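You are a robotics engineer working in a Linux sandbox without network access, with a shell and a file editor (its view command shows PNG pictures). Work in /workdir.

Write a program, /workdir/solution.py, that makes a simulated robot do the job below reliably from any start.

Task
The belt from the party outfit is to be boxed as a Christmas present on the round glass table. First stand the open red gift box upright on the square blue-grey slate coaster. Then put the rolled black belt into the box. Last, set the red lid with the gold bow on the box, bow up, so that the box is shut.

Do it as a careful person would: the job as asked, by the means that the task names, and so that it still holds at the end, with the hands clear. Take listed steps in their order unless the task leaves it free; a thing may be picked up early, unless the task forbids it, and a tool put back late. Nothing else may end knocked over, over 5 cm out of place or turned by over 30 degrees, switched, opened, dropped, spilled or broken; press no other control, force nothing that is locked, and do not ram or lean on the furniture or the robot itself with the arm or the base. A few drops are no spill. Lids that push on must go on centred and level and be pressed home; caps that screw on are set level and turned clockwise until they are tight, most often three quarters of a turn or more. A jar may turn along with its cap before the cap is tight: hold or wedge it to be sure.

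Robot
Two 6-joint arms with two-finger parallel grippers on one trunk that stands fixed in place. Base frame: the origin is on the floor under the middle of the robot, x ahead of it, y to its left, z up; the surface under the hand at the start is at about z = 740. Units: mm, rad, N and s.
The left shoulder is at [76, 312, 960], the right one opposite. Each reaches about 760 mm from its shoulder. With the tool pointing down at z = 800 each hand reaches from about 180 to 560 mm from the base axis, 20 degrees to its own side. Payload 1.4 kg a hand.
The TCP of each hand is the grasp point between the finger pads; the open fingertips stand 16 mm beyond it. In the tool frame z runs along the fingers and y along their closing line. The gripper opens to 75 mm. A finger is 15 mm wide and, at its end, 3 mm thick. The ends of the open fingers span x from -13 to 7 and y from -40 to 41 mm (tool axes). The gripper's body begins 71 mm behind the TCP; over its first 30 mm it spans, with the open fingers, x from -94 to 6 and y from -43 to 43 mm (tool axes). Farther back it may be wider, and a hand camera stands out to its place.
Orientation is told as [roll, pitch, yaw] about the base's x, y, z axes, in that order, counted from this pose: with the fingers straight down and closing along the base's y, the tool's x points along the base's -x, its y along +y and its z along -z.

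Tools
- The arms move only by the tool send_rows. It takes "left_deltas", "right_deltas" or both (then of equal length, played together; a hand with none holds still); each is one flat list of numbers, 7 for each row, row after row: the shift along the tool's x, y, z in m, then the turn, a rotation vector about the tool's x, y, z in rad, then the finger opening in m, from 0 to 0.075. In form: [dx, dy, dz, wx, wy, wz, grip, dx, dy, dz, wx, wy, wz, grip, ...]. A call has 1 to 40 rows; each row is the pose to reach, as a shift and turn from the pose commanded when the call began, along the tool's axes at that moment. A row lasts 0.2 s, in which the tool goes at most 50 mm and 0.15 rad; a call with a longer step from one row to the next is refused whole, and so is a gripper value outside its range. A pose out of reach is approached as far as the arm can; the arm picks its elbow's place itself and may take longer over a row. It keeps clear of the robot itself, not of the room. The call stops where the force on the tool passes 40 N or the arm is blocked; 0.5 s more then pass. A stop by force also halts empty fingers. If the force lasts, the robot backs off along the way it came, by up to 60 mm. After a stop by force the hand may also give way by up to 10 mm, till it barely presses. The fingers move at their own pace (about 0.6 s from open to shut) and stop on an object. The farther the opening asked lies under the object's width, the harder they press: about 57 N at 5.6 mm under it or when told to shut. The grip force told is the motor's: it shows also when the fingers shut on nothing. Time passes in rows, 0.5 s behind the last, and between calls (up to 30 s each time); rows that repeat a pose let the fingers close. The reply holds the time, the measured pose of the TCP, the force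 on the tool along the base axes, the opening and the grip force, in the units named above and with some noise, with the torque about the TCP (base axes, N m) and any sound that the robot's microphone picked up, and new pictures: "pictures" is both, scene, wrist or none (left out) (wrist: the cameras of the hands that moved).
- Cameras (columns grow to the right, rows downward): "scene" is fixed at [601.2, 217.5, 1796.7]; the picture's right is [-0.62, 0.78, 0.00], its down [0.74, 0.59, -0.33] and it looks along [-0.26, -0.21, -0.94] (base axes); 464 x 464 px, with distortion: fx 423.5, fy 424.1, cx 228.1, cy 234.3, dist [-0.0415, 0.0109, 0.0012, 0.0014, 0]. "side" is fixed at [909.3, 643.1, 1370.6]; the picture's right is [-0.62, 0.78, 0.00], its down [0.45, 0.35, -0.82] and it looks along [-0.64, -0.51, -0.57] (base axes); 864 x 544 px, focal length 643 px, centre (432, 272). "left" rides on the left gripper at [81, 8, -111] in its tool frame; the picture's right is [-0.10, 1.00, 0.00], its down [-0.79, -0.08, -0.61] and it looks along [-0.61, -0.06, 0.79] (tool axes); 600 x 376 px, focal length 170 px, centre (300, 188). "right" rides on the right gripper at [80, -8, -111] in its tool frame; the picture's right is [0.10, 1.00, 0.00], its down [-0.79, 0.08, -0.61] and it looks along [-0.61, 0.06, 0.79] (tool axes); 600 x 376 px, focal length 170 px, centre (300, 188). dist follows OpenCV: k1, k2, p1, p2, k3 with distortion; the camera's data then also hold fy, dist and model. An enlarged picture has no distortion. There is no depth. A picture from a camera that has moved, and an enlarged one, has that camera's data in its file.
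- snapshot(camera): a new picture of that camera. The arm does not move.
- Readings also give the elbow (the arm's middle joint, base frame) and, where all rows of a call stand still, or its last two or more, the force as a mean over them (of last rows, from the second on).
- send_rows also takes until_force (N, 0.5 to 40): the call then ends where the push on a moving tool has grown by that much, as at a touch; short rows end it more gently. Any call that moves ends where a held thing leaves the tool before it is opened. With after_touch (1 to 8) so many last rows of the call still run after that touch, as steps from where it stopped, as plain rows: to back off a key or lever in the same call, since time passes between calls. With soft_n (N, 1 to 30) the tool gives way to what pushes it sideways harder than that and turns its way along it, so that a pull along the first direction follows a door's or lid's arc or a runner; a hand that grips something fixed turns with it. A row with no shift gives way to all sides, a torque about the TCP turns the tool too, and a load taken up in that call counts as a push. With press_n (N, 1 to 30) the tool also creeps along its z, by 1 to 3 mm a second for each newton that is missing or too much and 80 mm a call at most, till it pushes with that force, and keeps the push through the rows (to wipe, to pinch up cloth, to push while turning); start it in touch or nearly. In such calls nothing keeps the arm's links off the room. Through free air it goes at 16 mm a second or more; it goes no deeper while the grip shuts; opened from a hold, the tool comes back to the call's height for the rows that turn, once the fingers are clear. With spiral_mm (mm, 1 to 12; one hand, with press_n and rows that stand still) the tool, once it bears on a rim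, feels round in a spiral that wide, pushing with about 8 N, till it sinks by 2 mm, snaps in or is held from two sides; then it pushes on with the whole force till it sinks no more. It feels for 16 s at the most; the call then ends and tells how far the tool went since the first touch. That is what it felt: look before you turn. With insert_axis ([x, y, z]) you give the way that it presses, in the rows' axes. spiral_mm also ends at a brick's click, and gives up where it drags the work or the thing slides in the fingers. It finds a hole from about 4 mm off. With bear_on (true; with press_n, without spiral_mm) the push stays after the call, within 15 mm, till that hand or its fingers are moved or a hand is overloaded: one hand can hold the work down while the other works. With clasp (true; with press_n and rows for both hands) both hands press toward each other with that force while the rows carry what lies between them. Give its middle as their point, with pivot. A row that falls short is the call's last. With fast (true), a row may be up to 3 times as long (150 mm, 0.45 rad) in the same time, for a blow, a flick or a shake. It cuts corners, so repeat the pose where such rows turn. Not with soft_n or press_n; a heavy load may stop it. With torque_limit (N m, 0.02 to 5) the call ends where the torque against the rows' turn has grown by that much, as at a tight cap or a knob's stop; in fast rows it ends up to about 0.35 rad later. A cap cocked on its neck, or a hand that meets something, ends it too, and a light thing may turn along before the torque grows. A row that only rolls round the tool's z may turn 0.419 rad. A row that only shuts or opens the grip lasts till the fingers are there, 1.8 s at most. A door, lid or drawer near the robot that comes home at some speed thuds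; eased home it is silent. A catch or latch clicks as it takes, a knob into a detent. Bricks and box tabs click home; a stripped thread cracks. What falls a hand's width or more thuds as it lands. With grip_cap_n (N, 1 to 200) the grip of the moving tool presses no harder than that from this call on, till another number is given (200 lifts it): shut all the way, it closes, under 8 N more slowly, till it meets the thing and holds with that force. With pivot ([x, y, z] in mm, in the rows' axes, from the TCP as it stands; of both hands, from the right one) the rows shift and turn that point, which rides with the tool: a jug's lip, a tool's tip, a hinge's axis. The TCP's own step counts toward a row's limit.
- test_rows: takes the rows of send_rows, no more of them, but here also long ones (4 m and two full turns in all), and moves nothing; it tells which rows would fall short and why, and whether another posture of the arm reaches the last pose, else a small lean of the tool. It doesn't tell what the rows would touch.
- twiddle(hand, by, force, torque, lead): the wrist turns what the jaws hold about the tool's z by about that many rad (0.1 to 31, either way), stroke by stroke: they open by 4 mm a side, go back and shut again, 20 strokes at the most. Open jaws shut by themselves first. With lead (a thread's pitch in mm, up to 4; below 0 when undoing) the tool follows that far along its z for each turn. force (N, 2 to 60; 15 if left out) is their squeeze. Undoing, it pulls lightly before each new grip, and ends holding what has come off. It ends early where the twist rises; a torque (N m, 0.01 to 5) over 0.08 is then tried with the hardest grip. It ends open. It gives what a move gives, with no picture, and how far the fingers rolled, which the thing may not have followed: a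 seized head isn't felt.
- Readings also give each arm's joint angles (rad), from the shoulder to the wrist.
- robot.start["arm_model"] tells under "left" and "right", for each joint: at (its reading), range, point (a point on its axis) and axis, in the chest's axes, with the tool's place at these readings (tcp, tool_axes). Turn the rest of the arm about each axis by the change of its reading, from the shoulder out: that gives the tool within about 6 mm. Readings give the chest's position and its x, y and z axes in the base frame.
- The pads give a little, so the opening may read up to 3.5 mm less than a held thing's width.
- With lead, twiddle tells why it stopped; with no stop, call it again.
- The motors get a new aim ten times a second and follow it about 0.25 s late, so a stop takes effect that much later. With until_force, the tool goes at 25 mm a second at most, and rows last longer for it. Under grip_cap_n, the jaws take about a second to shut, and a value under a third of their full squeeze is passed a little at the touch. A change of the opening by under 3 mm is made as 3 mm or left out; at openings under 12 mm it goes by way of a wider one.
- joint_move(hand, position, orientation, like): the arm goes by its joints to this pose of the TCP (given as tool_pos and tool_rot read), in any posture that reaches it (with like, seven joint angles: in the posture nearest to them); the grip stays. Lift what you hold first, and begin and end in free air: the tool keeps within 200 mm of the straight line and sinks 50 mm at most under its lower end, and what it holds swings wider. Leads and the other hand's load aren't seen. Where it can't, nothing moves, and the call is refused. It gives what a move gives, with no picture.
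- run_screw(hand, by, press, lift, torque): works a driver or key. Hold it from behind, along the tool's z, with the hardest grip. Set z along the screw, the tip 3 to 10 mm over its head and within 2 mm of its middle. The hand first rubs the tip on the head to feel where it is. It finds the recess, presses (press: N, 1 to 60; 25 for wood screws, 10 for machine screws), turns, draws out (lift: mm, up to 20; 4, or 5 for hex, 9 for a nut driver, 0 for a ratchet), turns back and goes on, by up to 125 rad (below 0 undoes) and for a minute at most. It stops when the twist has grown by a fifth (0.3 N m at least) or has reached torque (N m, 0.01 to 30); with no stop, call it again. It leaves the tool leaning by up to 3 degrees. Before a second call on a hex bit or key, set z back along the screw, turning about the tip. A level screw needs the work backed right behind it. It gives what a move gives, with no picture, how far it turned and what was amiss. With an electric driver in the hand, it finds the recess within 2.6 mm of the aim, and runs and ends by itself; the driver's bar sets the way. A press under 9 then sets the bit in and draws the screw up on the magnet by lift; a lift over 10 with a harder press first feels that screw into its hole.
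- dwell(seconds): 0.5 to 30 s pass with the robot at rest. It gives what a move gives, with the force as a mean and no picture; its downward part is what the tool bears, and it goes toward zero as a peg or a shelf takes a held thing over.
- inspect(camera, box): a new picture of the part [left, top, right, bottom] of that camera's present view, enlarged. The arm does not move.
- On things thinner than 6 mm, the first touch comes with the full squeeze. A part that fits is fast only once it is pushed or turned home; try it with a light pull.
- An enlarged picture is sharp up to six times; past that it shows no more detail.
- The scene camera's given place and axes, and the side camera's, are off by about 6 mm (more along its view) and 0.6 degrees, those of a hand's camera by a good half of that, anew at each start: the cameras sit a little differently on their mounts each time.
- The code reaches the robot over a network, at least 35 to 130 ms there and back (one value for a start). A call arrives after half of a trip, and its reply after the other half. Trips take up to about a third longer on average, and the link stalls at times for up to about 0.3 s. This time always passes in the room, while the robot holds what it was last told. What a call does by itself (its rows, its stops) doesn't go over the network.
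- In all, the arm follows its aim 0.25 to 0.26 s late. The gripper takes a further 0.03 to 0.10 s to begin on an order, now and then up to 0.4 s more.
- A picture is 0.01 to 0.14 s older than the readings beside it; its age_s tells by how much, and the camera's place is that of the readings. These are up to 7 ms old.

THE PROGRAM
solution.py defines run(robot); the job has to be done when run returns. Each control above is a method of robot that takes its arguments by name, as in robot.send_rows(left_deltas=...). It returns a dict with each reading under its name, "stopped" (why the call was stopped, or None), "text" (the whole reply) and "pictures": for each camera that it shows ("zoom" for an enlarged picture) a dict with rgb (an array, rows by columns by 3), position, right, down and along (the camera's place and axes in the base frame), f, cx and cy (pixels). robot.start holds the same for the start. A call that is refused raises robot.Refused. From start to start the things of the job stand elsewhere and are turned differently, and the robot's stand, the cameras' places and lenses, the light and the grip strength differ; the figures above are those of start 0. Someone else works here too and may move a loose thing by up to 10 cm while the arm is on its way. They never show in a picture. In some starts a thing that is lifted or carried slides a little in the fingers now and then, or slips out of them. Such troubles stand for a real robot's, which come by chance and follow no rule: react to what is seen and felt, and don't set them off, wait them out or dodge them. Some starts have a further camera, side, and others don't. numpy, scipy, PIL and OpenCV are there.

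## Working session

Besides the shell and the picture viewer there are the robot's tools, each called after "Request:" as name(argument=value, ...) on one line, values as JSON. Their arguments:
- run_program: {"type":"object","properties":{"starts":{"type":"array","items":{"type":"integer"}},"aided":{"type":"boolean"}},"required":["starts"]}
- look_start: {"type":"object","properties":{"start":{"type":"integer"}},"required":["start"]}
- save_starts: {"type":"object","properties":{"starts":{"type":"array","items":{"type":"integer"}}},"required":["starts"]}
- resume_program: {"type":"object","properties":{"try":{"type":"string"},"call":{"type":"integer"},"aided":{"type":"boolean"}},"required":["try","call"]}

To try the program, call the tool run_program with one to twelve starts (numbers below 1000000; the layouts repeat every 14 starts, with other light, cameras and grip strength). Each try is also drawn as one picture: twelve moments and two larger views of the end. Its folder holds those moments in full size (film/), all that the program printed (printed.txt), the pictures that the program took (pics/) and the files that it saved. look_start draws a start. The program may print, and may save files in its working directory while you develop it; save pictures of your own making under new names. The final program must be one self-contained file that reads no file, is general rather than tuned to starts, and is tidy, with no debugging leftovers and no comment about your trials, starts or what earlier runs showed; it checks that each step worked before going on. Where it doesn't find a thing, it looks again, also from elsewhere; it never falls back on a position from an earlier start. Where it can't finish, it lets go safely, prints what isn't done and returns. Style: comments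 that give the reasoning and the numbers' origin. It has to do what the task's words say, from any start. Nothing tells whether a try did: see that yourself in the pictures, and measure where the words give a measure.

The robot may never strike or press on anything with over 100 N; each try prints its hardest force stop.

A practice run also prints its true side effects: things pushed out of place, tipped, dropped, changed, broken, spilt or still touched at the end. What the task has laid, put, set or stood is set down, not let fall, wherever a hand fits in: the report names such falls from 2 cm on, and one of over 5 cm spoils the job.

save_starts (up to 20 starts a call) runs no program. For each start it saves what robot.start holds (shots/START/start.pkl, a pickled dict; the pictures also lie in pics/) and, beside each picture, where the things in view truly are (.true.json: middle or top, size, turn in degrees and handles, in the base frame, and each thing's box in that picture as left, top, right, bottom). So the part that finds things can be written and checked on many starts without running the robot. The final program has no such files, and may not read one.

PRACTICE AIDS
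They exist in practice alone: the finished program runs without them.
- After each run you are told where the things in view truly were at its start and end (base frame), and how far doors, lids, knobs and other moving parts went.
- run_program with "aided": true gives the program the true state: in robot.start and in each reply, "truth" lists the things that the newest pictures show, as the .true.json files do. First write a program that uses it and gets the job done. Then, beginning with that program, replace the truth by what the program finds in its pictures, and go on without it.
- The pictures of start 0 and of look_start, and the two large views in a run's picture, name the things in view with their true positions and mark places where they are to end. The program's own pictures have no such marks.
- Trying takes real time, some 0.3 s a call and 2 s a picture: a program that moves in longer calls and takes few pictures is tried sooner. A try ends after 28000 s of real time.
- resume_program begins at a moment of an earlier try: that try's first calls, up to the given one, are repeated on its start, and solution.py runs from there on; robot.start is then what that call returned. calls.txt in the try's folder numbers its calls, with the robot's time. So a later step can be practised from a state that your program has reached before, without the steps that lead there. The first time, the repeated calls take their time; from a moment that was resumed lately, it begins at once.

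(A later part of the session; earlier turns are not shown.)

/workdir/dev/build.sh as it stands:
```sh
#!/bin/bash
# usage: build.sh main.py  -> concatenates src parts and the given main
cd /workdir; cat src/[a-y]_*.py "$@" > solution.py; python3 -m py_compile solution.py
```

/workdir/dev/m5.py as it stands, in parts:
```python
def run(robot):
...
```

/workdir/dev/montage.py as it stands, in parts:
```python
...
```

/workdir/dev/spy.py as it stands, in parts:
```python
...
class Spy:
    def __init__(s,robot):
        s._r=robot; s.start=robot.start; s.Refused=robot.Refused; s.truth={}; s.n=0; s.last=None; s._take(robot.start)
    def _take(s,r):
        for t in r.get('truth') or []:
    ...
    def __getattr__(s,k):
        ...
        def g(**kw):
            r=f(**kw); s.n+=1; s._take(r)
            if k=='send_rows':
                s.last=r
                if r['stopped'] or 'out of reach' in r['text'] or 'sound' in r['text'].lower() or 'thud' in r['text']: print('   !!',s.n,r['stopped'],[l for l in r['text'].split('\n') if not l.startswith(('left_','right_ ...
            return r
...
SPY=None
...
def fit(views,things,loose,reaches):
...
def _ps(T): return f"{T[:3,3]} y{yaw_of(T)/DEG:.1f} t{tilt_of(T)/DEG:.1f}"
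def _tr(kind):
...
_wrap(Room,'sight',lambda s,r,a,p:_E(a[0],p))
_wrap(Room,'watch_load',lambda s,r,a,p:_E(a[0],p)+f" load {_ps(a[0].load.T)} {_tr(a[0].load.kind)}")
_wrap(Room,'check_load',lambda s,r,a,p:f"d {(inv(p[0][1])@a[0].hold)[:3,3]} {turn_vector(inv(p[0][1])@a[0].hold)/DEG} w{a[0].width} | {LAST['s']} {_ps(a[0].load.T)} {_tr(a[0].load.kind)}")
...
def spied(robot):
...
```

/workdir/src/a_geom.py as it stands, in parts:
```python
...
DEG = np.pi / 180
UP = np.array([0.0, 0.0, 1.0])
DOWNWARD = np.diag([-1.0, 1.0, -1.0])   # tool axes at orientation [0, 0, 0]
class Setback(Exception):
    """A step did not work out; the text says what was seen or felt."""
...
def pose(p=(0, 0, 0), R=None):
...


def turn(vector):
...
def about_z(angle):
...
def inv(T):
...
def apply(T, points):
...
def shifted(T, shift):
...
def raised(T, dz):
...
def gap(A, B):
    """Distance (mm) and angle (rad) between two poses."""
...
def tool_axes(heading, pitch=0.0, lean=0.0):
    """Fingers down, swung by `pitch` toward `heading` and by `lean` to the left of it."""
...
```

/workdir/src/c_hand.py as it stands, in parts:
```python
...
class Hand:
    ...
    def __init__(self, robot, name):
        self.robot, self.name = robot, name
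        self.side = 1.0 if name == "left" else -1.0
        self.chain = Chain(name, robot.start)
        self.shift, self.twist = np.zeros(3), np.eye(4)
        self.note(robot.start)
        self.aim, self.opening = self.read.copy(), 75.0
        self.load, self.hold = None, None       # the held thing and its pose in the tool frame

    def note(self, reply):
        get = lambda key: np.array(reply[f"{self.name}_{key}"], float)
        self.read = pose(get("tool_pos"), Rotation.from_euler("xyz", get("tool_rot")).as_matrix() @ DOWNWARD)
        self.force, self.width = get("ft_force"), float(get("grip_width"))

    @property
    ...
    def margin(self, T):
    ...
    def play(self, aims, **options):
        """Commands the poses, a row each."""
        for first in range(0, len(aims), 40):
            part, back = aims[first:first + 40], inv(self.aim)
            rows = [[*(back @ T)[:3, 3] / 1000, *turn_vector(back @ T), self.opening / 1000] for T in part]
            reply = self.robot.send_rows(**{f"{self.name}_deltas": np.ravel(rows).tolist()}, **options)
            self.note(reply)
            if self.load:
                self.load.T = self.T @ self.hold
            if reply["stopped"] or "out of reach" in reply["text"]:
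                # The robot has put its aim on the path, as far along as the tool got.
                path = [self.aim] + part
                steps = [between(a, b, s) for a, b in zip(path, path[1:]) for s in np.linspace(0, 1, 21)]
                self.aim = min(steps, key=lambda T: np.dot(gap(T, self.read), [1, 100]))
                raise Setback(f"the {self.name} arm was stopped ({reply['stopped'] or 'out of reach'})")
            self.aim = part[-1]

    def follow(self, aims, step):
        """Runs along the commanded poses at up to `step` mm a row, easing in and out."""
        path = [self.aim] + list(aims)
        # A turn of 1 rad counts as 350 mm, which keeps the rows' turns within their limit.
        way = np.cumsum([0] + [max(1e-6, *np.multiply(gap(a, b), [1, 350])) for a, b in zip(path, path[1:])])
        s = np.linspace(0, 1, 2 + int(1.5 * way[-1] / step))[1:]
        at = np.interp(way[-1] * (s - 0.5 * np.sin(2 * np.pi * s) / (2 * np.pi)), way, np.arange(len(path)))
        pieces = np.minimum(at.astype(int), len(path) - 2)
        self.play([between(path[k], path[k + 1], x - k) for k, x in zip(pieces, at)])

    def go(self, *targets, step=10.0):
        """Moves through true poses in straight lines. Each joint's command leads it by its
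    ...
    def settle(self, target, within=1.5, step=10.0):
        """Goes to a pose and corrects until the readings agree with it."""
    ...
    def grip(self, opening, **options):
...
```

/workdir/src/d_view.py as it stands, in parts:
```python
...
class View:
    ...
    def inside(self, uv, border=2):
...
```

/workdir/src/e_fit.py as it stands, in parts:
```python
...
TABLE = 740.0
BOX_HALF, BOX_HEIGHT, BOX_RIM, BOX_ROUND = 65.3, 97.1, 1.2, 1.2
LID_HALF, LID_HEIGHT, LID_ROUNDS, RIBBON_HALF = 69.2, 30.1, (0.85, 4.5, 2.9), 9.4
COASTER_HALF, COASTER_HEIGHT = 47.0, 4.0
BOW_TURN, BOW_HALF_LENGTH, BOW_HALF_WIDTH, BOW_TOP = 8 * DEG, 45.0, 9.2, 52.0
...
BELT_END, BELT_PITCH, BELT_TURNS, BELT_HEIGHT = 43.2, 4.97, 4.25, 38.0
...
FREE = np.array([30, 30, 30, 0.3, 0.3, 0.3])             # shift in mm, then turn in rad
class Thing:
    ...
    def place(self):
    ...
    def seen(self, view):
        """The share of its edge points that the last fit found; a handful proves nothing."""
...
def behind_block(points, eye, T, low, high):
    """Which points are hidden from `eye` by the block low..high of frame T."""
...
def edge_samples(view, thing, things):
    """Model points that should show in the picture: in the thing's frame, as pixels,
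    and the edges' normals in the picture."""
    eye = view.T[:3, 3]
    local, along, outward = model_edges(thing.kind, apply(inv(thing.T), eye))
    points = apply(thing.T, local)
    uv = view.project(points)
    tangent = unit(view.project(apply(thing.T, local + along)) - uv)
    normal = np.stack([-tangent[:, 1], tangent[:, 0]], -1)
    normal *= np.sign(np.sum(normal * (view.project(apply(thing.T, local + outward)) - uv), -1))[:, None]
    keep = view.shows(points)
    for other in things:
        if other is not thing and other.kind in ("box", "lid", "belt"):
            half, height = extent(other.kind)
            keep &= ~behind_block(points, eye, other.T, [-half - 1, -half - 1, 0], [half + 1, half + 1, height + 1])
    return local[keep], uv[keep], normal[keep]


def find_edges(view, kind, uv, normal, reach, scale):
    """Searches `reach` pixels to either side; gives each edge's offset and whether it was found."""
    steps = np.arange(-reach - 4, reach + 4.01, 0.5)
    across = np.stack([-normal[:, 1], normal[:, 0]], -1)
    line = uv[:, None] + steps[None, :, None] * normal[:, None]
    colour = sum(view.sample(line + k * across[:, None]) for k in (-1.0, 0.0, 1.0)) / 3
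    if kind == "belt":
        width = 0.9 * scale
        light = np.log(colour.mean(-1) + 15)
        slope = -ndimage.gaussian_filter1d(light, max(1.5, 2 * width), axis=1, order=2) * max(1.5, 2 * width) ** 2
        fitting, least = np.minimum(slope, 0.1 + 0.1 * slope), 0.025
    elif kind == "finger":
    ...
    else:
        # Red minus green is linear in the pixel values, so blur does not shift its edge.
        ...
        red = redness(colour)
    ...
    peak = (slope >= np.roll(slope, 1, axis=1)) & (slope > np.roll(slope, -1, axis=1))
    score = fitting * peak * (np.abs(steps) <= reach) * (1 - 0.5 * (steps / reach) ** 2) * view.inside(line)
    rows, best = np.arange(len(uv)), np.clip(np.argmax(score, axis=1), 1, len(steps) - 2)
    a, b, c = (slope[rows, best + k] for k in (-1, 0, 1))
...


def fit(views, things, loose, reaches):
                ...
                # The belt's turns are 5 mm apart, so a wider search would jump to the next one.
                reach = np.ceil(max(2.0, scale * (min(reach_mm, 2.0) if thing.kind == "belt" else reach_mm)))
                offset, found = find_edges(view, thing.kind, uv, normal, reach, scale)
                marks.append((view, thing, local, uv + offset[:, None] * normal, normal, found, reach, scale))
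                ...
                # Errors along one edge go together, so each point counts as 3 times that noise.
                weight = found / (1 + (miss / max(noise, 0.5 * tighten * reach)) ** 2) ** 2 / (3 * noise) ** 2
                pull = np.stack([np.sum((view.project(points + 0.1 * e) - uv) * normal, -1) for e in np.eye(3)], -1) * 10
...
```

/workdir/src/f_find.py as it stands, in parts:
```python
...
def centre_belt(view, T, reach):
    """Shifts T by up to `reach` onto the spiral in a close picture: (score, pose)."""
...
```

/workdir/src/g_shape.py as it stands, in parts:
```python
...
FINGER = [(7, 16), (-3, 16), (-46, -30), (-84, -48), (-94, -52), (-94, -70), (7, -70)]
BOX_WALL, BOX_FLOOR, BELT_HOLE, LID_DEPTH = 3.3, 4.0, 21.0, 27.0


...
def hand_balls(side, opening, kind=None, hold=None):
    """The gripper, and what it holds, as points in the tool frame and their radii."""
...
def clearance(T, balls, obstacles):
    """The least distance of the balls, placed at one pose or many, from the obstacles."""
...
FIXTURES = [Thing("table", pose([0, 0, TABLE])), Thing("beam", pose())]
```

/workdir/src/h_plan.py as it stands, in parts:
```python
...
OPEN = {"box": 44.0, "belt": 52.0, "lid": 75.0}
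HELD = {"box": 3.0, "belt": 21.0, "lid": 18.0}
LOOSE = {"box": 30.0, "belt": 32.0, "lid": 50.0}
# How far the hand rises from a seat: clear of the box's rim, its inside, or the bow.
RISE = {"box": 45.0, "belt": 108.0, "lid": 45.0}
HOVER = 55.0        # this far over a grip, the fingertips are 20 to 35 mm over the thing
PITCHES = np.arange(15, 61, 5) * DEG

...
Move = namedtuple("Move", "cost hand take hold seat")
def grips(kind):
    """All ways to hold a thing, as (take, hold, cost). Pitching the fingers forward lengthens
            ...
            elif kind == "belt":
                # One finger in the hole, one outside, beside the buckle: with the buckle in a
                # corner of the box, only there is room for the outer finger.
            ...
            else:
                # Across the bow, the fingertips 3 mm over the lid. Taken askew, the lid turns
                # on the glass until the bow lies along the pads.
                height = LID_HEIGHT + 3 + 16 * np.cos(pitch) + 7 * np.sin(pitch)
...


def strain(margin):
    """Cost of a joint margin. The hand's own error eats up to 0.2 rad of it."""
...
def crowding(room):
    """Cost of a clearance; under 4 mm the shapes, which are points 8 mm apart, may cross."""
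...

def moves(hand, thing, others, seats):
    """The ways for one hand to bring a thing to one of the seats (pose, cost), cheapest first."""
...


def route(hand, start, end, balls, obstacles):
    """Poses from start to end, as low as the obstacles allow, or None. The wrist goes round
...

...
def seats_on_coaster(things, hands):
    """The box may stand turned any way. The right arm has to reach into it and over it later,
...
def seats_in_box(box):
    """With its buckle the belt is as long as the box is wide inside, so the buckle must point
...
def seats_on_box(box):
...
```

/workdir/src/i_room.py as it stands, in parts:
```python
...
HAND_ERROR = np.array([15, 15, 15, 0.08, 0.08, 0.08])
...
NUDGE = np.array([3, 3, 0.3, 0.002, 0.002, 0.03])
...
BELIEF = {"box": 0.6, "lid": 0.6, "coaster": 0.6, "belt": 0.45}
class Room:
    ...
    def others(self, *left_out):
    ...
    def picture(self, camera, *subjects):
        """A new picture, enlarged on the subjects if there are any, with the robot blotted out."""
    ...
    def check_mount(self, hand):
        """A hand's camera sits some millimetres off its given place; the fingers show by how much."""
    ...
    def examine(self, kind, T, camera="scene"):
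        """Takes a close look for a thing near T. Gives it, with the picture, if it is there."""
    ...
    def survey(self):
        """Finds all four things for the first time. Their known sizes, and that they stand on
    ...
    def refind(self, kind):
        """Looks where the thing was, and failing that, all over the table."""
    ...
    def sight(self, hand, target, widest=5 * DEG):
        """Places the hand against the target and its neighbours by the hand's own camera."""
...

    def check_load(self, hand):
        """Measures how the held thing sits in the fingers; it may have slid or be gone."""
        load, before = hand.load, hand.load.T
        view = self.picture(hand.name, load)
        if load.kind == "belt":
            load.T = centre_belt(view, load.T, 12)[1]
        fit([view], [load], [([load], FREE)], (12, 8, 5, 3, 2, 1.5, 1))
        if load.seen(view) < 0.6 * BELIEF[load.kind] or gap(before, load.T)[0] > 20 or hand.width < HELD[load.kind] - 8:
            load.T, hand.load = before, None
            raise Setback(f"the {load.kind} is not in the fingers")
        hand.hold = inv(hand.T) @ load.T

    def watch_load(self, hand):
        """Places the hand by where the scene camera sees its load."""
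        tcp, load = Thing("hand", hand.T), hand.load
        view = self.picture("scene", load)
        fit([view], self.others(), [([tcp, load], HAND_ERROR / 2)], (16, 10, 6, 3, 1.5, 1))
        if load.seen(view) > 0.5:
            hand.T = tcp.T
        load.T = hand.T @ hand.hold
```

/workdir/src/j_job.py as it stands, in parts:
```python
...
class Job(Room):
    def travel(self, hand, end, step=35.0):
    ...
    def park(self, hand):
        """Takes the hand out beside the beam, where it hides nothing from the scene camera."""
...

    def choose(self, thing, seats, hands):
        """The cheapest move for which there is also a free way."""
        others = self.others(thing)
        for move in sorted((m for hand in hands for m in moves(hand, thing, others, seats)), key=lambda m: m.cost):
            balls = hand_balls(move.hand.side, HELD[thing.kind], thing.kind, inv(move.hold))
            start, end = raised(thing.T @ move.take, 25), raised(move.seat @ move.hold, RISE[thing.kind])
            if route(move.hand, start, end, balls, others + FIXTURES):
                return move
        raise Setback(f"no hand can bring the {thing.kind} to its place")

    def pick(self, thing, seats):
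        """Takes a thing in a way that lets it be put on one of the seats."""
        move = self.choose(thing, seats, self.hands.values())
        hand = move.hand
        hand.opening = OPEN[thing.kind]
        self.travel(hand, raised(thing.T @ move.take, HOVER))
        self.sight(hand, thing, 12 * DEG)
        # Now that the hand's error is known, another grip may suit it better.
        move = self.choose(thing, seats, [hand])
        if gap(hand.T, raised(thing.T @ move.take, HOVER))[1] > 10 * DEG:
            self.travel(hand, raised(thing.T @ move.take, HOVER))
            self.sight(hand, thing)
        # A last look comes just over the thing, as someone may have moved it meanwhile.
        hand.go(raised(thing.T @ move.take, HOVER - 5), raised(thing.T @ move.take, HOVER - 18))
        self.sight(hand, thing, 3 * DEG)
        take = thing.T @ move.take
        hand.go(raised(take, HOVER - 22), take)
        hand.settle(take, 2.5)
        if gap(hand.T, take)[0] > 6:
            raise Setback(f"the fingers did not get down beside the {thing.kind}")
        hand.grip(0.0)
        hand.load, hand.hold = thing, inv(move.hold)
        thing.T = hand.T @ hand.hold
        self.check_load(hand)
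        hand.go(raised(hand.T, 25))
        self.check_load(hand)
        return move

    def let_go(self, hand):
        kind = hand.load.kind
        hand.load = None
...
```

View /workdir/view/z.png

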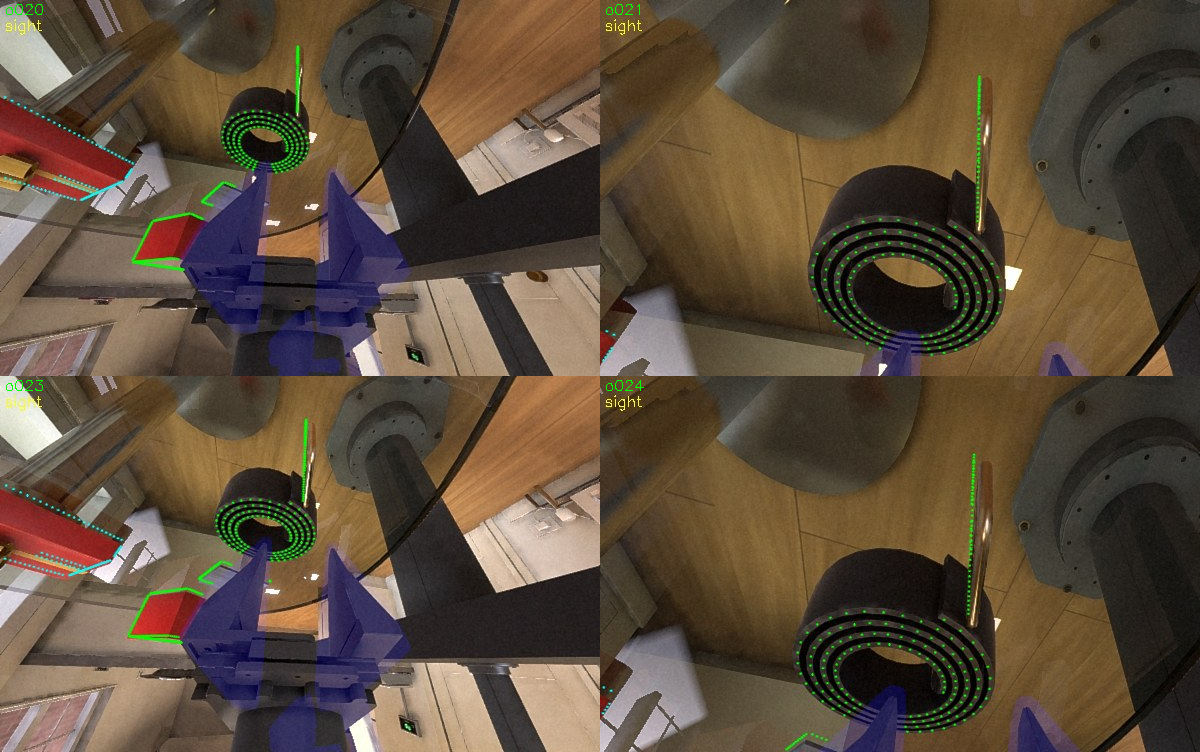

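```bash
cd /workdir; python3 - <<'E'
s=open('dev/spy.py').read()
s=s.replace("s.last=None; s._take(robot.start)\n","s.last=None; s._take(robot.start); s._f=None if getattr(robot,'_replay',None) is True else open('replies.pkl','wb'); s._rec('start',{},robot.start)\n    def _rec(s,k,kw,r):\n        if s._f:\n            import pickle; q=dict(r); q['pictures']={c:{a:b for a,b in p.items() if a!='rgb'} for c,p in r.get('pictures',{}).items()}; pickle.dump((k,kw,q),s._f); s._f.flush()\n")
s=s.replace("s._f=None if getattr(robot,'_replay',None) is True else","s._f=None if type(robot).__name__=='Replay' else")
s=s.replace("r=f(**kw); s.n+=1; s._take(r)","r=f(**kw); s.n+=1; s._take(r); s._rec(k,kw,r)")
open('dev/spy.py','w').write(s)
open('dev/replay.py','w').write('''# replay.py RUN main.py [stop_n] : runs src + spy + main on the recorded replies; overlays go to /tmp/replay
exec(open('/workdir/dev/lib.py').read())
class Done(BaseException): pass
class Replay:
    class Refused(Exception): pass
    def __init__(s,run,stop=10**9):
        s.dir=glob.glob(f'/workdir/runs/{run}*')[0]; s.rec=[]; s.stop=stop
        f=open(s.dir+'/replies.pkl','rb')
        try:
            while True: s.rec.append(pickle.load(f))
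        except EOFError: pass
        s.i=0; s.start=s.get(0)
    def get(s,i):
        r=s.rec[i][2]
        for c,p in r['pictures'].items(): p['rgb']=cv2.imread(f"{s.dir}/pics/{i+1 if i else 0:03d}_{c}.png")[...,::-1].copy()
        return r
    def __getattr__(s,k):
        def g(**kw):
            s.i+=1
            if s.i>=len(s.rec) or s.i>s.stop: raise Done()
            if s.rec[s.i][0]!=k: print('DIVERGED at',s.i,k,'recorded',s.rec[s.i][0]); raise Done()
            return s.get(s.i)
        return g
exec(open('/workdir/dev/spy.py').read())
if __name__=='__main__' and sys.argv[0].endswith('replay.py'):
    exec(open(sys.argv[2]).read())
    os.makedirs('/tmp/replay',exist_ok=True); os.chdir('/tmp/replay'); os.system('rm -f *.jpg')
    try: run(Replay(sys.argv[1],*map(int,sys.argv[3:])))
    except Done: pass
''')
s=open('src/h_plan.py').read()
a=s.index('                # One finger in the hole, one outside, beside')
b=s.index('            else:\n                # Across the bow')
s=s[:a]+'''                # The coil is wider than the fingers open, so one goes into its middle and one
                # outside, beside the buckle: only there the box has room for the outer finger.
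                # The tapered finger would wedge 19 mm down; pitched farther, it slips out.
                if pitch < 31 * DEG:
                    ahead = 1.5 + BELT_DEPTH * np.tan(pitch - 21.5 * DEG)
                    tool = pose(R=about_z(np.pi / 2)) @ back @ pose([ahead, 0, 0], tool_axes(0, pitch)) @ pose(-FINGERTIP)
                    for angle in np.array([-65, -55, -45, 25, 35, 45, 55, 65]) * DEG:
                        outer = BELT_END + 1.3 + BELT_PITCH * (angle % -(2 * np.pi)) / (2 * np.pi)
                        take, hold = (pose(R=about_z(angle)) @ pose([radius, 0, BELT_HEIGHT - BELT_DEPTH]) @ tool
                                      for radius in (OPEN["belt"] / 2 + 1.5, outer - HELD["belt"] / 2))
                        yield take, hold, 3 * awkward
'''+s[b:]
s=s.replace('HELD = {"box": 3.0, "belt": 21.0, "lid": 18.0}','HELD = {"box": 3.0, "belt": 35.0, "lid": 18.0}').replace('"belt": 32.0, "lid": 50.0}','"belt": 44.0, "lid": 50.0}')
s=s.replace('PITCHES = np.arange','FINGERTIP, BELT_DEPTH = np.array([2.0, 0.0, 16.0]), 14.5\nPITCHES = np.arange')
open('src/h_plan.py','w').write(s)
E
cat dev/h2.py
```

```text
exec(open('/workdir/dev/lib.py').read())
from multiprocessing import Pool
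cv2.setNumThreads(1)
class Rb: pass
RISE={'box':45,'belt':108,'lid':45}
def desc(m,th):
    h=m.hand; T=th.T@m.take; P=m.seat@m.hold
    q,m1=h.chain.inverse(T); q2,m2=h.chain.inverse(P)
    return f"{h.name[0]} c{m.cost:.1f} p{np.arccos(-T[2,2])/DEG:.0f} h{wrap(yaw_of(T[:3,:3]@DOWNWARD)-q[0])/DEG:.0f}>{wrap(yaw_of(P[:3,:3]@DOWNWARD)-q2[0])/DEG:.0f} m{m1:.2f}/{m2:.2f} sk{gap(m.take,m.hold)[1]/DEG:.0f}"
def one(i):
    s,th=layout(i); r=Rb(); r.start=s
    hands={n:Hand(r,n) for n in ('left','right')}
    out=f'{i:2d}'
    for kind in ('box','belt','lid'):
        t0=time.time()
        seats=list({'box':lambda:seats_on_coaster(th,hands),'belt':lambda:seats_in_box(th['box']),'lid':lambda:seats_on_box(th['box'])}[kind]())
        others=[t for k,t in th.items() if k!=kind]
        ms=sorted([m for h in hands.values() for m in moves(h,th[kind],others,seats)],key=lambda m:m.cost)
        if not ms: out+=f' | {kind} NONE'; continue
        m=ms[0]; t1=time.time()
        a=raised(th[kind].T@m.take,25); b=raised(m.seat@m.hold,RISE[kind]-(20 if kind=='box' else 0))
        w=route(m.hand,a,b,hand_balls(m.hand.side,HELD[kind],kind,inv(m.hold)),others+FIXTURES)
        out+=f' | {kind} {desc(m,th[kind])} '+(f'up{max(T[2,3] for T in w)-a[2,3]:.0f}' if w else 'NOWAY')+f' {t1-t0:.1f}+{time.time()-t1:.1f}s'
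        th[kind].T=m.seat
    return out
with Pool(2) as P:
    for o in P.imap(one,range(14)): print(o)
```

```bash
cd /workdir; python3 dev/h2.py
```

```text
 0 | box l c0.3 p30 h3>-27 m0.83/1.08 sk0 up13 0.1+0.0s | belt r c2.7 p30 h19>-12 m0.43/0.56 sk0 up108 0.1+0.1s | lid r c1.2 p35 h62>9 m0.97/0.63 sk0 up110 0.1+0.1s
 1 | box l c0.3 p25 h-7>8 m0.98/0.95 sk0 up13 0.1+0.0s | belt r c2.9 p25 h59>7 m1.07/1.03 sk0 up106 0.4+0.1s | lid r c1.3 p40 h-39>10 m0.45/1.25 sk0 up109 0.1+0.1s
 2 | box l c0.3 p30 h-44>-11 m1.00/1.24 sk0 up13 0.1+0.0s | belt r c2.4 p30 h5>-12 m1.02/0.81 sk0 up109 0.1+0.1s | lid r c1.9 p60 h20>11 m0.34/1.06 sk10 up110 0.0+0.1s
 3 | box l c0.3 p25 h28>3 m0.98/1.03 sk0 up13 0.1+0.0s | belt r c3.0 p25 h29>7 m0.77/0.85 sk0 up107 0.5+0.1s | lid l c2.1 p60 h-22>30 m0.26/0.50 sk10 up110 0.0+0.1s
 4 | box l c0.3 p25 h46>-20 m1.01/0.74 sk0 up13 0.1+0.0s | belt r c2.5 p30 h18>-12 m0.39/0.66 sk0 up109 0.1+0.1s | lid l c1.6 p45 h-26>2 m0.44/0.36 sk10 up110 0.1+0.1s
 5 | box l c0.4 p30 h7>-22 m0.98/1.20 sk0 up32 0.1+0.1s | belt r c2.4 p30 h-50>-12 m0.85/0.91 sk0 up110 0.1+0.1s | lid r c1.2 p35 h28>9 m0.58/0.98 sk0 up109 0.1+0.1s
 6 | box l c0.3 p25 h-36>10 m1.10/1.14 sk0 up13 0.1+0.0s | belt r c2.8 p30 h98>-16 m0.33/1.01 sk0 up109 0.6+0.1s | lid r c1.1 p30 h-2>9 m0.89/1.09 sk0 up110 0.1+0.1s
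 7 | box l c0.3 p25 h-11>4 m1.11/0.73 sk0 up13 0.1+0.0s | belt r c2.4 p30 h-65>-12 m0.96/0.67 sk0 up108 0.1+0.1s | lid r c1.5 p50 h-27>10 m0.40/1.17 sk0 up110 0.1+0.1s
 8 | box l c0.6 p45 h44>83 m0.59/0.61 sk0 up13 0.0+0.0s | belt l c3.0 p30 h42>60 m0.35/0.82 sk0 up108 0.1+0.1s | lid r c1.6 p50 h-13>10 m0.39/0.64 sk0 up110 0.1+0.1s
 9 | box l c0.3 p25 h6>-19 m1.03/0.67 sk0 up13 0.1+0.0s | belt l c2.5 p30 h-22>81 m0.50/0.66 sk0 up108 0.2+0.1s | lid l c1.4 p40 h-13>4 m0.54/0.40 sk0 up109 0.1+0.1s
10 | box l c0.3 p30 h-16>-5 m0.66/0.92 sk0 up13 0.1+0.0s | belt r c2.4 p30 h68>-12 m0.90/0.65 sk0 up110 0.1+0.1s | lid r c2.3 p60 h11>11 m0.29/1.11 sk10 up110 0.0+0.1s
11 | box l c0.3 p25 h-5>-27 m0.80/0.81 sk0 up13 0.1+0.0s | belt l c2.4 p30 h28>72 m0.79/0.84 sk0 up110 0.3+0.1s | lid r c1.3 p40 h-29>9 m0.82/0.63 sk0 up110 0.1+0.1s
12 | box l c0.7 p45 h-13>1 m0.42/0.54 sk0 up13 0.1+0.0s | belt r c3.1 p25 h40>7 m0.42/0.72 sk0 up110 0.2+0.1s | lid r c1.3 p30 h80>9 m0.66/0.70 sk10 up110 0.1+0.1s
13 | box l c0.5 p45 h13>-34 m0.65/1.04 sk0 up13 0.0+0.0s | belt r c4.4 p30 h43>1 m0.74/0.45 sk0 up110 0.0+0.1s | lid r c1.3 p40 h48>9 m0.98/0.64 sk0 up110 0.1+0.1s
```

```bash
cd /workdir; cat > dev/m5.py <<'E'
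def run(robot):
    global VERBOSE
    import pickle,io,contextlib
    VERBOSE=False
    out=[]
    with contextlib.redirect_stdout(open('log.txt','w')):
      job=Job(spied(robot))
      for h in job.hands.values(): job.park(h)
      h=job.hands['right']; job.check_mount(h)
      job.survey()
      G=list(grips('belt')); rng=np.random.default_rng(int(job.things['belt'].place[0])); n=0
      for k in rng.permutation(len(G)):
          take,hold,c=G[k]; belt=job.things['belt']
          T=belt.T@take; pitch=np.arccos(-take[2,2])/DEG; phi=np.arctan2(take[1,3],take[0,3])/DEG
          if pitch<22 or min(h.margin(T),h.margin(raised(T,50)))<.15 or clearance(T,hand_balls(-1,54),job.others(belt)+FIXTURES)<10: continue
          n+=1
          if n>10: break
          try:
            h.opening=52
            job.travel(h,raised(belt.T@take,50)); job.sight(h,belt,12*DEG)
            h.go(raised(belt.T@take,40),raised(belt.T@take,28)); job.sight(h,belt,3*DEG)
            h.go(raised(belt.T@take,24)); h.settle(raised(belt.T@take,22),1.5)
            h.go(belt.T@take,step=6)
            def tip(): 
                q=apply(inv(belt.T)@h.T,[[2,s*(h.width/2+1.5),16] for s in (-1,1)]); q=q[np.argmin(np.hypot(q[:,0],q[:,1]))]; return q
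            t1=tip(); y0=SPY.truth['belt']['yaw']
            h.grip(0); h.load,h.hold=belt,inv(hold); belt.T=h.T@h.hold
            job.check_load(h); t2=tip(); w=h.width; y1=SPY.truth['belt']['yaw']
            h.go(raised(h.T,30))
            try: job.check_load(h)
            except Setback: pass
            tr=SPY.truth['belt']
            out.append(f"p{pitch:.0f} phi{phi:.0f} dn {t1} | w{w} {t2} dy {y1-y0:.0f} | foot {tr['foot_top_z'][0]-740:.0f} t{tr['tilt']} dy {tr['yaw']-y1:.0f} w{h.width} z{tip()[2]:.0f}")
            h.go(raised(h.T,740-3-belt.place[2]),step=6); h.load=None; h.grip(h.width+9); h.go(raised(h.T,25))
            job.picture('right'); tr=SPY.truth['belt']; out[-1]+=f" | after {tr['foot_top_z'][0]-740:.0f}"
            if tr['foot_top_z'][0]>743:
                h.play([h.aim]*10); job.picture('right'); out[-1]+=f" later {SPY.truth['belt']['foot_top_z'][0]-740:.0f}"
                if SPY.truth['belt']['foot_top_z'][0]>743: break
            h.go(raised(h.T,25))
          except Setback as e:
            out.append(f"p{pitch:.0f} phi{phi:.0f} {e}"); h.load=None; h.grip(54); h.go(raised(h.T,45))
          job.park(h); job.refind('belt')
    print('\n'.join(out))
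E
dev/build.sh dev/spy.py dev/m5.py
```

```text
(no output)
```

Request:
run_program(starts=[2,3,4], aided=true)

```text
start 2: the program ran to its end; ended at 287 s after 215 calls; force stops 0; side effects: none; picture: runs/017_start2/film.png
truly, at the start (base frame, mm): gift box middle [580.0, 236.0, 788.0], turned 127.0 degrees; slate coaster middle [463.0, 52.0, 742.0], turned 61.0 degrees; rolled belt middle [467.0, -235.0, 759.0], turned -113.0 degrees; gift box top [580.0, 236.0, 744.0], turned 127.0 degrees; gift box lid middle [701.0, -30.0, 766.0], turned -139.0 degrees
truly, at the end (base frame, mm): gift box middle [580.0, 236.0, 788.0], turned 127.0 degrees; slate coaster middle [463.0, 52.0, 742.0], turned 61.0 degrees; rolled belt middle [429.0, -278.0, 759.0], turned -111.0 degrees; gift box top [580.0, 236.0, 744.0], turned 127.0 degrees; gift box lid middle [701.0, -30.0, 766.0], turned -139.0 degrees
p30 phi50 dn [-3.2  0.4 24.7] | w33.8 [-1.4  8.5 23.2] dy 2 | foot 18 t3 dy -1 w33.8 z23 | after -1
p25 phi-50 dn [-0.9 -0.9 24.6] | w33.6 [ 2.5 -7.4 23.4] dy -1 | foot 19 t2 dy 0 w33.6 z23 | after -1
p30 phi40 the belt is not where it was
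p25 phi-60 dn [ 2.7 -0.8 22.7] | w33.7 [ 6.  -4.8 22.9] dy 0 | foot 18 t2 dy 0 w33.7 z23 | after -1
p25 phi20 dn [-0.8  0.7 24. ] | w35.8 [ 5.4  4.8 23.4] dy 3 | foot 16 t2 dy 0 w35.8 z23 | after -1
p25 phi60 dn [-2.3  1.6 24.5] | w35.8 [ 1.2  7.3 23.3] dy 1 | foot 18 t2 dy 0 w35.8 z23 | after -1
p25 phi-50 dn [ 3.3 -0.4 21.5] | w36.7 [ 5.7 -3.  21.3] dy 0 | foot 19 t2 dy 0 w36.7 z21 | after -1
p30 phi-60 dn [ 3.2  1.6 25.7] | w33.6 [ 7.2 -4.2 24.1] dy 0 | foot 19 t2 dy 0 w33.6 z24 | after -1
p30 phi30 dn [-1.5  2.8 24.8] | w35.8 [ 3.7  7.4 25.2] dy 1 | foot 19 t2 dy 0 w35.8 z25 | after -1
p25 phi50 dn [-2.5  1.4 25.1] | w34.4 [ 2.2  7.6 23.9] dy 0 | foot 20 t2 dy 0 w34.4 z24 | after -1

start 3: the program ran to its end; ended at 271 s after 215 calls; force stops 0; side effects: none; picture: runs/017_start3/film.png
truly, at the start (base frame, mm): gift box middle [456.0, 216.0, 788.0], turned 112.0 degrees; slate coaster middle [301.0, -16.0, 742.0], turned 33.0 degrees; rolled belt middle [416.0, -244.0, 759.0], turned 72.0 degrees; gift box top [456.0, 216.0, 744.0], turned 112.0 degrees; gift box lid middle [641.0, -91.0, 766.0], turned 110.0 degrees
truly, at the end (base frame, mm): gift box middle [456.0, 216.0, 788.0], turned 112.0 degrees; slate coaster middle [301.0, -16.0, 742.0], turned 33.0 degrees; rolled belt middle [374.0, -240.0, 759.0], turned 64.0 degrees; gift box top [456.0, 216.0, 744.0], turned 112.0 degrees; gift box lid middle [641.0, -91.0, 766.0], turned 110.0 degrees
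p30 phi-60 dn [-2.8  0.1 24. ] | w35.1 [-0.6 -8.4 24. ] dy -2 | foot 20 t1 dy -3 w34.1 z25 | after -1
p30 phi-40 dn [-2.3 -2.2 22.9] | w35.9 [ 2.1 -7.4 22.8] dy 1 | foot 22 t1 dy 0 w35.9 z23 | after -1
p25 phi50 dn [ 1.2  0.2 22.3] | w35.9 [ 6.7  2.8 22.7] dy -2 | foot 22 t1 dy 0 w35.9 z23 | after -1
p25 phi-50 dn [-1.1 -1.3 23.8] | w33.5 [ 2.1 -8.1 23.7] dy 0 | foot 22 t1 dy 0 w33.5 z24 | after -1
p30 phi60 dn [ 2.8 -1.3 23. ] | w33.8 [ 6.5  5.  23.3] dy -1 | foot 18 t2 dy 1 w33.3 z26 | after -1
p25 phi-60 dn [-2.5 -1.8 23.4] | w36.1 [ 0.9 -7.4 23.4] dy 0 | foot 22 t2 dy 0 w36.1 z23 | after -1
p25 phi-50 dn [ 1.3  0.7 24.7] | w35.1 [ 6.9 -3.6 24.2] dy 1 | foot 22 t1 dy 0 w34.8 z24 | after -1
p30 phi-50 dn [-2.5 -3.2 22.8] | w33.8 [ 0.6 -8.6 22.9] dy 0 | foot 22 t1 dy 0 w33.8 z23 | after -1
p30 phi40 dn [ 1.8 -2.3 23.4] | w36.4 [ 7.8  0.4 23.6] dy -2 | foot 22 t1 dy 0 w36.4 z24 | after -1
p30 phi70 dn [ 4.  -1.9 23.3] | w35.6 [ 6.2  5.5 24.3] dy 0 | foot 22 t1 dy 0 w35.6 z24 | after -1

start 4: the program ran to its end; ended at 275 s after 207 calls; force stops 0; side effects: none; picture: runs/017_start4/film.png
truly, at the start (base frame, mm): gift box middle [500.0, 133.0, 788.0], turned -152.0 degrees; slate coaster middle [339.0, 179.0, 742.0], turned 36.0 degrees; rolled belt middle [319.0, -249.0, 759.0], turned -101.0 degrees; gift box top [500.0, 133.0, 744.0], turned -152.0 degrees; gift box lid middle [554.0, -98.0, 766.0], turned 101.0 degrees; grey power bank middle [752.0, -556.0, 914.0], turned -94.0 degrees
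truly, at the end (base frame, mm): gift box middle [500.0, 133.0, 788.0], turned -152.0 degrees; slate coaster middle [339.0, 179.0, 742.0], turned 36.0 degrees; rolled belt middle [346.0, -290.0, 759.0], turned -103.0 degrees; gift box top [500.0, 133.0, 744.0], turned -152.0 degrees; gift box lid middle [554.0, -98.0, 766.0], turned 101.0 degrees
p30 phi40 dn [-2.1  2.3 22.1] | w36.1 [ 2.6  6.8 23.4] dy 1 | foot 23 t2 dy 0 w36.1 z22 | after -1
p25 phi-60 the belt is not where it was
p25 phi-50 dn [ 1.6  0.8 23.1] | w36.6 [ 5.3 -3.5 22.5] dy 0 | foot 21 t2 dy 0 w36.6 z22 | after -1
p25 phi-60 dn [ 2.8  1.  23.9] | w33.8 [ 5.9 -4.7 23.3] dy -1 | foot 21 t2 dy 0 w33.8 z23 | after -1
p25 phi-50 dn [-1.4 -2.4 23.6] | w33.8 [ 1.9 -7.3 22.9] dy -1 | foot 23 t1 dy 0 w33.8 z23 | after -1
p30 phi60 dn [-3.8  0.3 23.3] | w35.4 [ 0.   8.2 25.1] dy 3 | foot 22 t2 dy 0 w35.2 z26 | after -1
p30 phi-50 dn [ 3.4  1.3 23.3] | w36.4 [ 6.6 -2.6 22.8] dy 0 | foot 22 t2 dy 0 w36.4 z23 | after -1
p25 phi60 dn [-1.7 -1.3 22.7] | w36.9 [ 1.9  6.1 22.4] dy 0 | foot 22 t2 dy 0 w36.9 z22 | after -1
p30 phi-70 dn [ 4.9 -1.1 22.4] | w36.9 [ 5.4 -4.3 22.6] dy 0 | foot 23 t1 dy 0 w36.9 z23 | after -1
p30 phi20 dn [-2.   2.3 22.7] | w37.0 [ 4.5  5.2 22.6] dy 0 | foot 22 t2 dy 0 w37.0 z23 | after -1
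```

View /workdir/start0/pics/000_side.png

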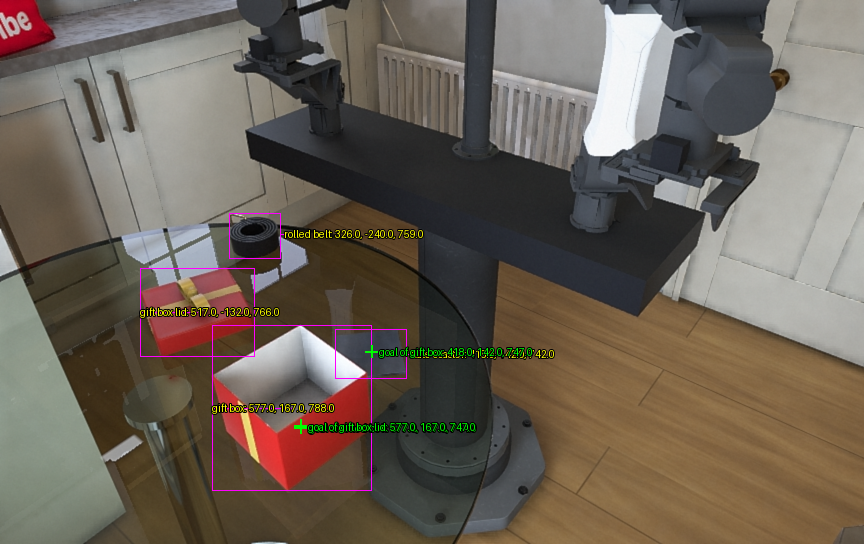

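```bash
cd /workdir; python3 - <<'E'
s=open('src/e_fit.py').read()
# hollow box as an occluder
s=s.replace('''            keep &= ~behind_block(points, eye, other.T, [-half - 1, -half - 1, 0], [half + 1, half + 1, height + 1])
''','''            hidden = behind_block(points, eye, other.T, [-half - 1, -half - 1, 0], [half + 1, half + 1, height + 1])
            if other.kind == "box":
                # What lies in the box shows through its opening.
                inner = half - BOX_WALL
                within = np.abs(apply(inv(other.T), points)[:, :2]).max(1) < inner
                hidden &= ~(within & behind_block(points, eye, other.T, [-inner, -inner, height], [inner, inner, height + 0.1]))
            keep &= ~hidden
''')
s=s.replace('''BOX_HALF, BOX_HEIGHT, BOX_RIM, BOX_ROUND = 65.3, 97.1, 1.2, 1.2
''','''BOX_HALF, BOX_HEIGHT, BOX_RIM, BOX_ROUND = 65.3, 97.1, 1.2, 1.2
BOX_WALL, BOX_FLOOR, BELT_HOLE, LID_DEPTH = 3.3, 4.0, 21.0, 27.0
''')
# reach per point
s=s.replace('''    """Searches `reach` pixels to either side; gives each edge's offset and whether it was found."""
    steps = np.arange(-reach - 4, reach + 4.01, 0.5)
''','''    """Searches `reach` pixels to either side of each point; gives the edge's offset and whether it was found."""
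    steps = np.arange(-reach.max() - 4, reach.max() + 4.01, 0.5)
''')
s=s.replace('''    score = fitting * peak * (np.abs(steps) <= reach) * (1 - 0.5 * (steps / reach) ** 2) * view.inside(line)
''','''    out = np.abs(steps) / reach[:, None]
    score = fitting * peak * (out <= 1) * (1 - 0.5 * out ** 2) * view.inside(line)
''')
s=s.replace('''                reach = np.ceil(max(2.0, scale * (min(reach_mm, 2.0) if thing.kind == "belt" else reach_mm)))
''','''                coil = (thing.kind == "belt") & (np.hypot(local[:, 0], local[:, 1]) < BELT_END + 1)
                reach = np.ceil(np.maximum(2.0, scale * np.where(coil, min(reach_mm, 2.0), reach_mm)))
''')
s=s.replace("(miss / max(noise, 0.5 * tighten * reach))","(miss / np.maximum(noise, 0.5 * tighten * reach))")
open('src/e_fit.py','w').write(s)
s=open('src/g_shape.py').read()
s=s.replace("BOX_WALL, BOX_FLOOR, BELT_HOLE, LID_DEPTH = 3.3, 4.0, 21.0, 27.0\n","")
open('src/g_shape.py','w').write(s)

s=open('src/h_plan.py').read()
s=s.replace("yield take, hold, 3 * awkward","yield take, hold, 25 * awkward")
a=s.index('def moves(')
b=s.index('def route(')
s=s[:a]+'''def takes(hand, thing, others):
    """The grips that this hand can get on the thing where it stands."""
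    take, hold, cost = map(np.array, zip(*grips(thing.kind)))
    at = thing.T @ take
    cost = cost + strain(np.minimum(hand.margin(at), hand.margin(raised(at, HOVER))))
    balls = hand_balls(hand.side, OPEN[thing.kind])
    for k in np.flatnonzero(np.isfinite(cost)):
        # The thing itself is tried 6 mm lower, as the fingertips are meant to come close to the lid.
        cost[k] += crowding(min(clearance(at[k], balls, others + FIXTURES), clearance(raised(at[k], 6), balls, [thing])))
    return [grip for grip in zip(take, hold, cost) if np.isfinite(grip[2])]


def moves(hand, kind, grips_had, seats, others):
    """The five cheapest pairings of a grip (take, hold, cost) with a seat (pose, cost)."""
    if not grips_had or not seats:
        return []
    take, hold, cost = map(np.array, zip(*grips_had))
    seat, seat_cost = map(np.array, zip(*seats))
    at = seat[None] @ hold[:, None]
    cost = cost[:, None] + seat_cost + strain(np.minimum(hand.margin(at), hand.margin(raised(at, RISE[kind]))))
    # Clearance at the seat is slow to work out, so it is added only while it can still matter.
    balls, found = hand_balls(hand.side, LOOSE[kind]), []
    for g, s in zip(*np.unravel_index(np.argsort(cost, axis=None)[:np.isfinite(cost).sum()], cost.shape)):
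        if len(found) >= 5 and cost[g, s] > found[4].cost:
            break
        extra = crowding(clearance(at[g, s], balls, others + FIXTURES))
        if np.isfinite(extra):
            found = sorted(found + [Move(cost[g, s] + extra, hand, take[g], hold[g], seat[s])], key=lambda m: m.cost)[:5]
    return found


'''+s[b:]
s+='''

def lid_way(seat, corner):
    """The lid's poses on its way onto the box. It has 1 mm of play, less than the arm can be
    steered to, so it is hooked over one corner aslant, drawn against that corner, which
    centres the light box, and only then levelled."""
    out = seat[:3, :3] @ about_z(np.pi / 4 + corner * np.pi / 2)[:, 0]
    hook = seat[:3, 3] + np.sqrt(2) * BOX_HALF * out
    # (tilt in degrees, height of the low corner over the rim, and how far out it is)
    for tilt, height, outward in ((9, 12, 8), (9, -10, 8), (9, -10, -3), (0, -10, -5), (0, 4 - LID_DEPTH, -3)):
        tilted = pose(hook, turn(tilt * DEG * np.cross(UP, out))) @ pose(-hook) @ seat
        yield shifted(tilted, (LID_DEPTH + height) * UP + outward * out)
'''
open('src/h_plan.py','w').write(s)

s=open('src/c_hand.py').read()
s=s.replace('''        self.force, self.width = get("ft_force"), float(get("grip_width"))
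''','''        self.force, self.width, self.angles = get("ft_force"), float(get("grip_width")), get("joint angles")
''')
s=s.replace('''                self.aim = min(steps, key=lambda T: np.dot(gap(T, self.read), [1, 100]))
''','''                self.aim, self.astray = min(steps, key=lambda T: np.dot(gap(T, self.read), [1, 100])), True
''')
s=s.replace('''        self.aim, self.opening = self.read.copy(), 75.0
''','''        self.aim, self.opening = self.read.copy(), 75.0
        self.astray = False                     # after a stop, `aim` is only a guess
''')
s=s.replace('''    def follow(self''','''    def anchor(self):
        """Makes the aim known again, by commanding the present pose outright."""
        if self.astray:
            self.aim, self.astray = self.read, False
            angles = Rotation.from_matrix(self.aim[:3, :3] @ DOWNWARD).as_euler("xyz")
            self.note(self.robot.joint_move(hand=self.name, position=self.aim[:3, 3].tolist(),
                                            orientation=angles.tolist(), like=self.angles.tolist()))

    def follow(self''')
open('src/c_hand.py','w').write(s)

s=open('src/i_room.py').read()
a=s.index('    def check_load')
s=s[:a]+'''    def check_load(self, hand):
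        """Measures how the held thing sits in the fingers; it may have slid."""
        load, before = hand.load, hand.load.T
        if hand.width < 0.4 * HELD[load.kind]:
            raise Setback(f"the {load.kind} is not in the fingers")
        view = self.picture(hand.name, load)
        if load.kind == "belt":
            load.T = centre_belt(view, load.T, 12)[1]
        fit([view], [load], [([load], FREE)], (12, 8, 5, 3, 2, 1.5, 1))
        if load.seen(view) < 0.6 * BELIEF[load.kind] or gap(before, load.T)[0] > 20:
            load.T = before
            raise Setback(f"the {load.kind} does not sit in the fingers as it should")
        hand.hold = inv(hand.T) @ load.T

    def watch_load(self, hand, *targets):
        """Places hand, load and target by the hand's camera and the scene camera together:
        each is poor along its own line of sight."""
        tcp, load = Thing("hand", hand.T), hand.load
        far, near = self.picture("scene", load, *targets), self.picture(hand.name, load, *targets)
        things = [t for t in self.others() if t.kind != "belt"]
        fit([far], things, [([tcp, near, load], HAND_ERROR / 4)], (16, 10, 6))
        fit([far, near], things, [([tcp, near], HAND_ERROR / 2), ([load], FREE)] + [([t], NUDGE) for t in targets], (6, 4, 2.5, 1.5, 1))
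        hand.T, hand.hold = tcp.T, inv(tcp.T) @ load.T
'''
open('src/i_room.py','w').write(s)

s=open('src/j_job.py').read()
a=s.index('    def choose')
s=s[:a]+'''    def choose(self, thing, seats, hands):
        """The cheapest move for which there is also a free way."""
        others, kind = self.others(thing), thing.kind
        for move in sorted((m for hand in hands for m in moves(hand, kind, takes(hand, thing, others), seats, others)),
                           key=lambda m: m.cost):
            balls = hand_balls(move.hand.side, HELD[kind], kind, inv(move.hold))
            start, end = raised(thing.T @ move.take, 25), raised(move.seat @ move.hold, RISE[kind])
            if route(move.hand, start, end, balls, others + FIXTURES):
                return move
        raise Setback(f"no hand can bring the {kind} to its place")

    def best_seat(self, hand, seats):
        """The seat that suits the way in which the load really sits in the fingers."""
        found = moves(hand, hand.load.kind, [(inv(hand.hold), inv(hand.hold), 0.0)], seats, self.others(hand.load))
        if not found:
            raise Setback(f"held like this, the {hand.load.kind} can't be put in its place")
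        return found[0].seat

    def pick(self, thing, seats):
        """Takes a thing in a way that lets it be put on one of the seats. Gives the hand."""
        move = self.choose(thing, seats, self.hands.values())
        hand = move.hand
        hand.opening = OPEN[thing.kind]
        self.travel(hand, raised(thing.T @ move.take, HOVER))
        self.sight(hand, thing, 12 * DEG)
        # Now that the hand's error is known, another grip may suit it better.
        move = self.choose(thing, seats, [hand])
        if gap(hand.T, raised(thing.T @ move.take, HOVER))[1] > 10 * DEG:
            self.travel(hand, raised(thing.T @ move.take, HOVER))
            self.sight(hand, thing)
        # A last look comes just over the thing, as someone may have moved it meanwhile.
        hand.go(raised(thing.T @ move.take, HOVER - 5), raised(thing.T @ move.take, HOVER - 18))
        self.sight(hand, thing, 3 * DEG)
        take = thing.T @ move.take
        hand.settle(raised(take, HOVER - 24))
        hand.go(take, step=7.0)
        if hand.T[2, 3] - take[2, 3] > 5:
            raise Setback(f"the fingers did not get down beside the {thing.kind}")
        hand.load, hand.hold, self.origin = thing, inv(move.hold), thing.T
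        hand.grip(0.0)
        self.check_load(hand)
        hand.go(raised(hand.T, 25))
        self.check_load(hand)
        return hand

    def let_go(self, hand):
        kind = hand.load.kind
        hand.load = None
        hand.grip(LOOSE[kind])
        hand.go(raised(hand.T, RISE[kind]))

    def stand_box(self):
        seats = list(seats_on_coaster(self.things, self.hands))
        hand = self.pick(self.things["box"], seats)
        seat = self.best_seat(hand, seats)
        self.travel(hand, raised(seat, 25) @ inv(hand.hold), 20.0)
        self.check_load(hand)
        self.watch_load(hand)
        hand.settle(raised(seat, 12) @ inv(hand.hold))
        self.watch_load(hand)
        hand.go(raised(seat, 8) @ inv(hand.hold), raised(seat, -4) @ inv(hand.hold), step=5.0)
        self.let_go(hand)

    def pack_belt(self):
        box = self.things["box"]
        hand = self.pick(self.things["belt"], list(seats_in_box(box)))
        seat = self.best_seat(hand, list(seats_in_box(box)))
        self.travel(hand, raised(seat, RISE["belt"]) @ inv(hand.hold), 20.0)
        self.check_load(hand)
        self.sight(hand, box)
        seat = inv(box.T) @ self.best_seat(hand, list(seats_in_box(box)))
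        for height in (RISE["belt"] - 8, 50):
            hand.settle(raised(box.T @ seat, height) @ inv(hand.hold))
            self.check_load(hand)
            self.sight(hand, box, 2 * DEG)
        hand.go(raised(box.T @ seat, 42) @ inv(hand.hold), raised(box.T @ seat, -3) @ inv(hand.hold), step=7.0)
        self.let_go(hand)

    def close_box(self):
        box, lid = self.things["box"], self.things["lid"]
        hand = self.pick(lid, list(seats_on_box(box)))
        seat = inv(box.T) @ self.best_seat(hand, list(seats_on_box(box)))

        def way(corner):
            return [T @ inv(hand.hold) for T in lid_way(box.T @ seat, corner)]

        corner = max(range(4), key=lambda k: hand.margin(np.array(way(k))).min())
        self.travel(hand, raised(way(corner)[0], 10), 20.0)
        self.check_load(hand)
        self.sight(hand, box)
        for _ in range(2):
            hand.settle(way(corner)[0])
            self.watch_load(hand, box)
        for T in way(corner)[1:]:
            hand.go(T, step=4.0)
            self.watch_load(hand, box)
        for depth in (0, 5, 10, 15):
            hand.go(raised(way(corner)[-1], -4 - depth), step=4.0)
            self.watch_load(hand, box)
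        self.let_go(hand)
'''
open('src/j_job.py','w').write(s)
s=open('dev/spy.py').read()
s=s.replace('''+f" load {_ps(a[0].load.T)} {_tr(a[0].load.kind)}")''','''+f"\\n      load {_ps(a[0].load.T)} {_tr(a[0].load.kind)}"+(f" | box {_ps(a[1].T)} {_tr('box')} | rel {_ps(inv(a[1].T)@a[0].load.T)}" if len(a)>1 else ''))''')
open('dev/spy.py','w').write(s)
E
cat > dev/m1.py <<'E'
def run(robot):
    job=Job(spied(robot))
    try:
        for h in job.hands.values(): job.park(h); job.check_mount(h)
        job.survey()
        for step,kinds in ((job.stand_box,['box','belt']),(job.pack_belt,['box','lid']),(job.close_box,[])):
            step()
            for h in job.hands.values(): job.park(h)
            for k in kinds: job.refind(k)
        job.examine('lid',job.things['lid'].T)
    except Setback as e: print('SETBACK',e)
E
dev/build.sh dev/spy.py dev/m1.py
```

```text
(no output)
```

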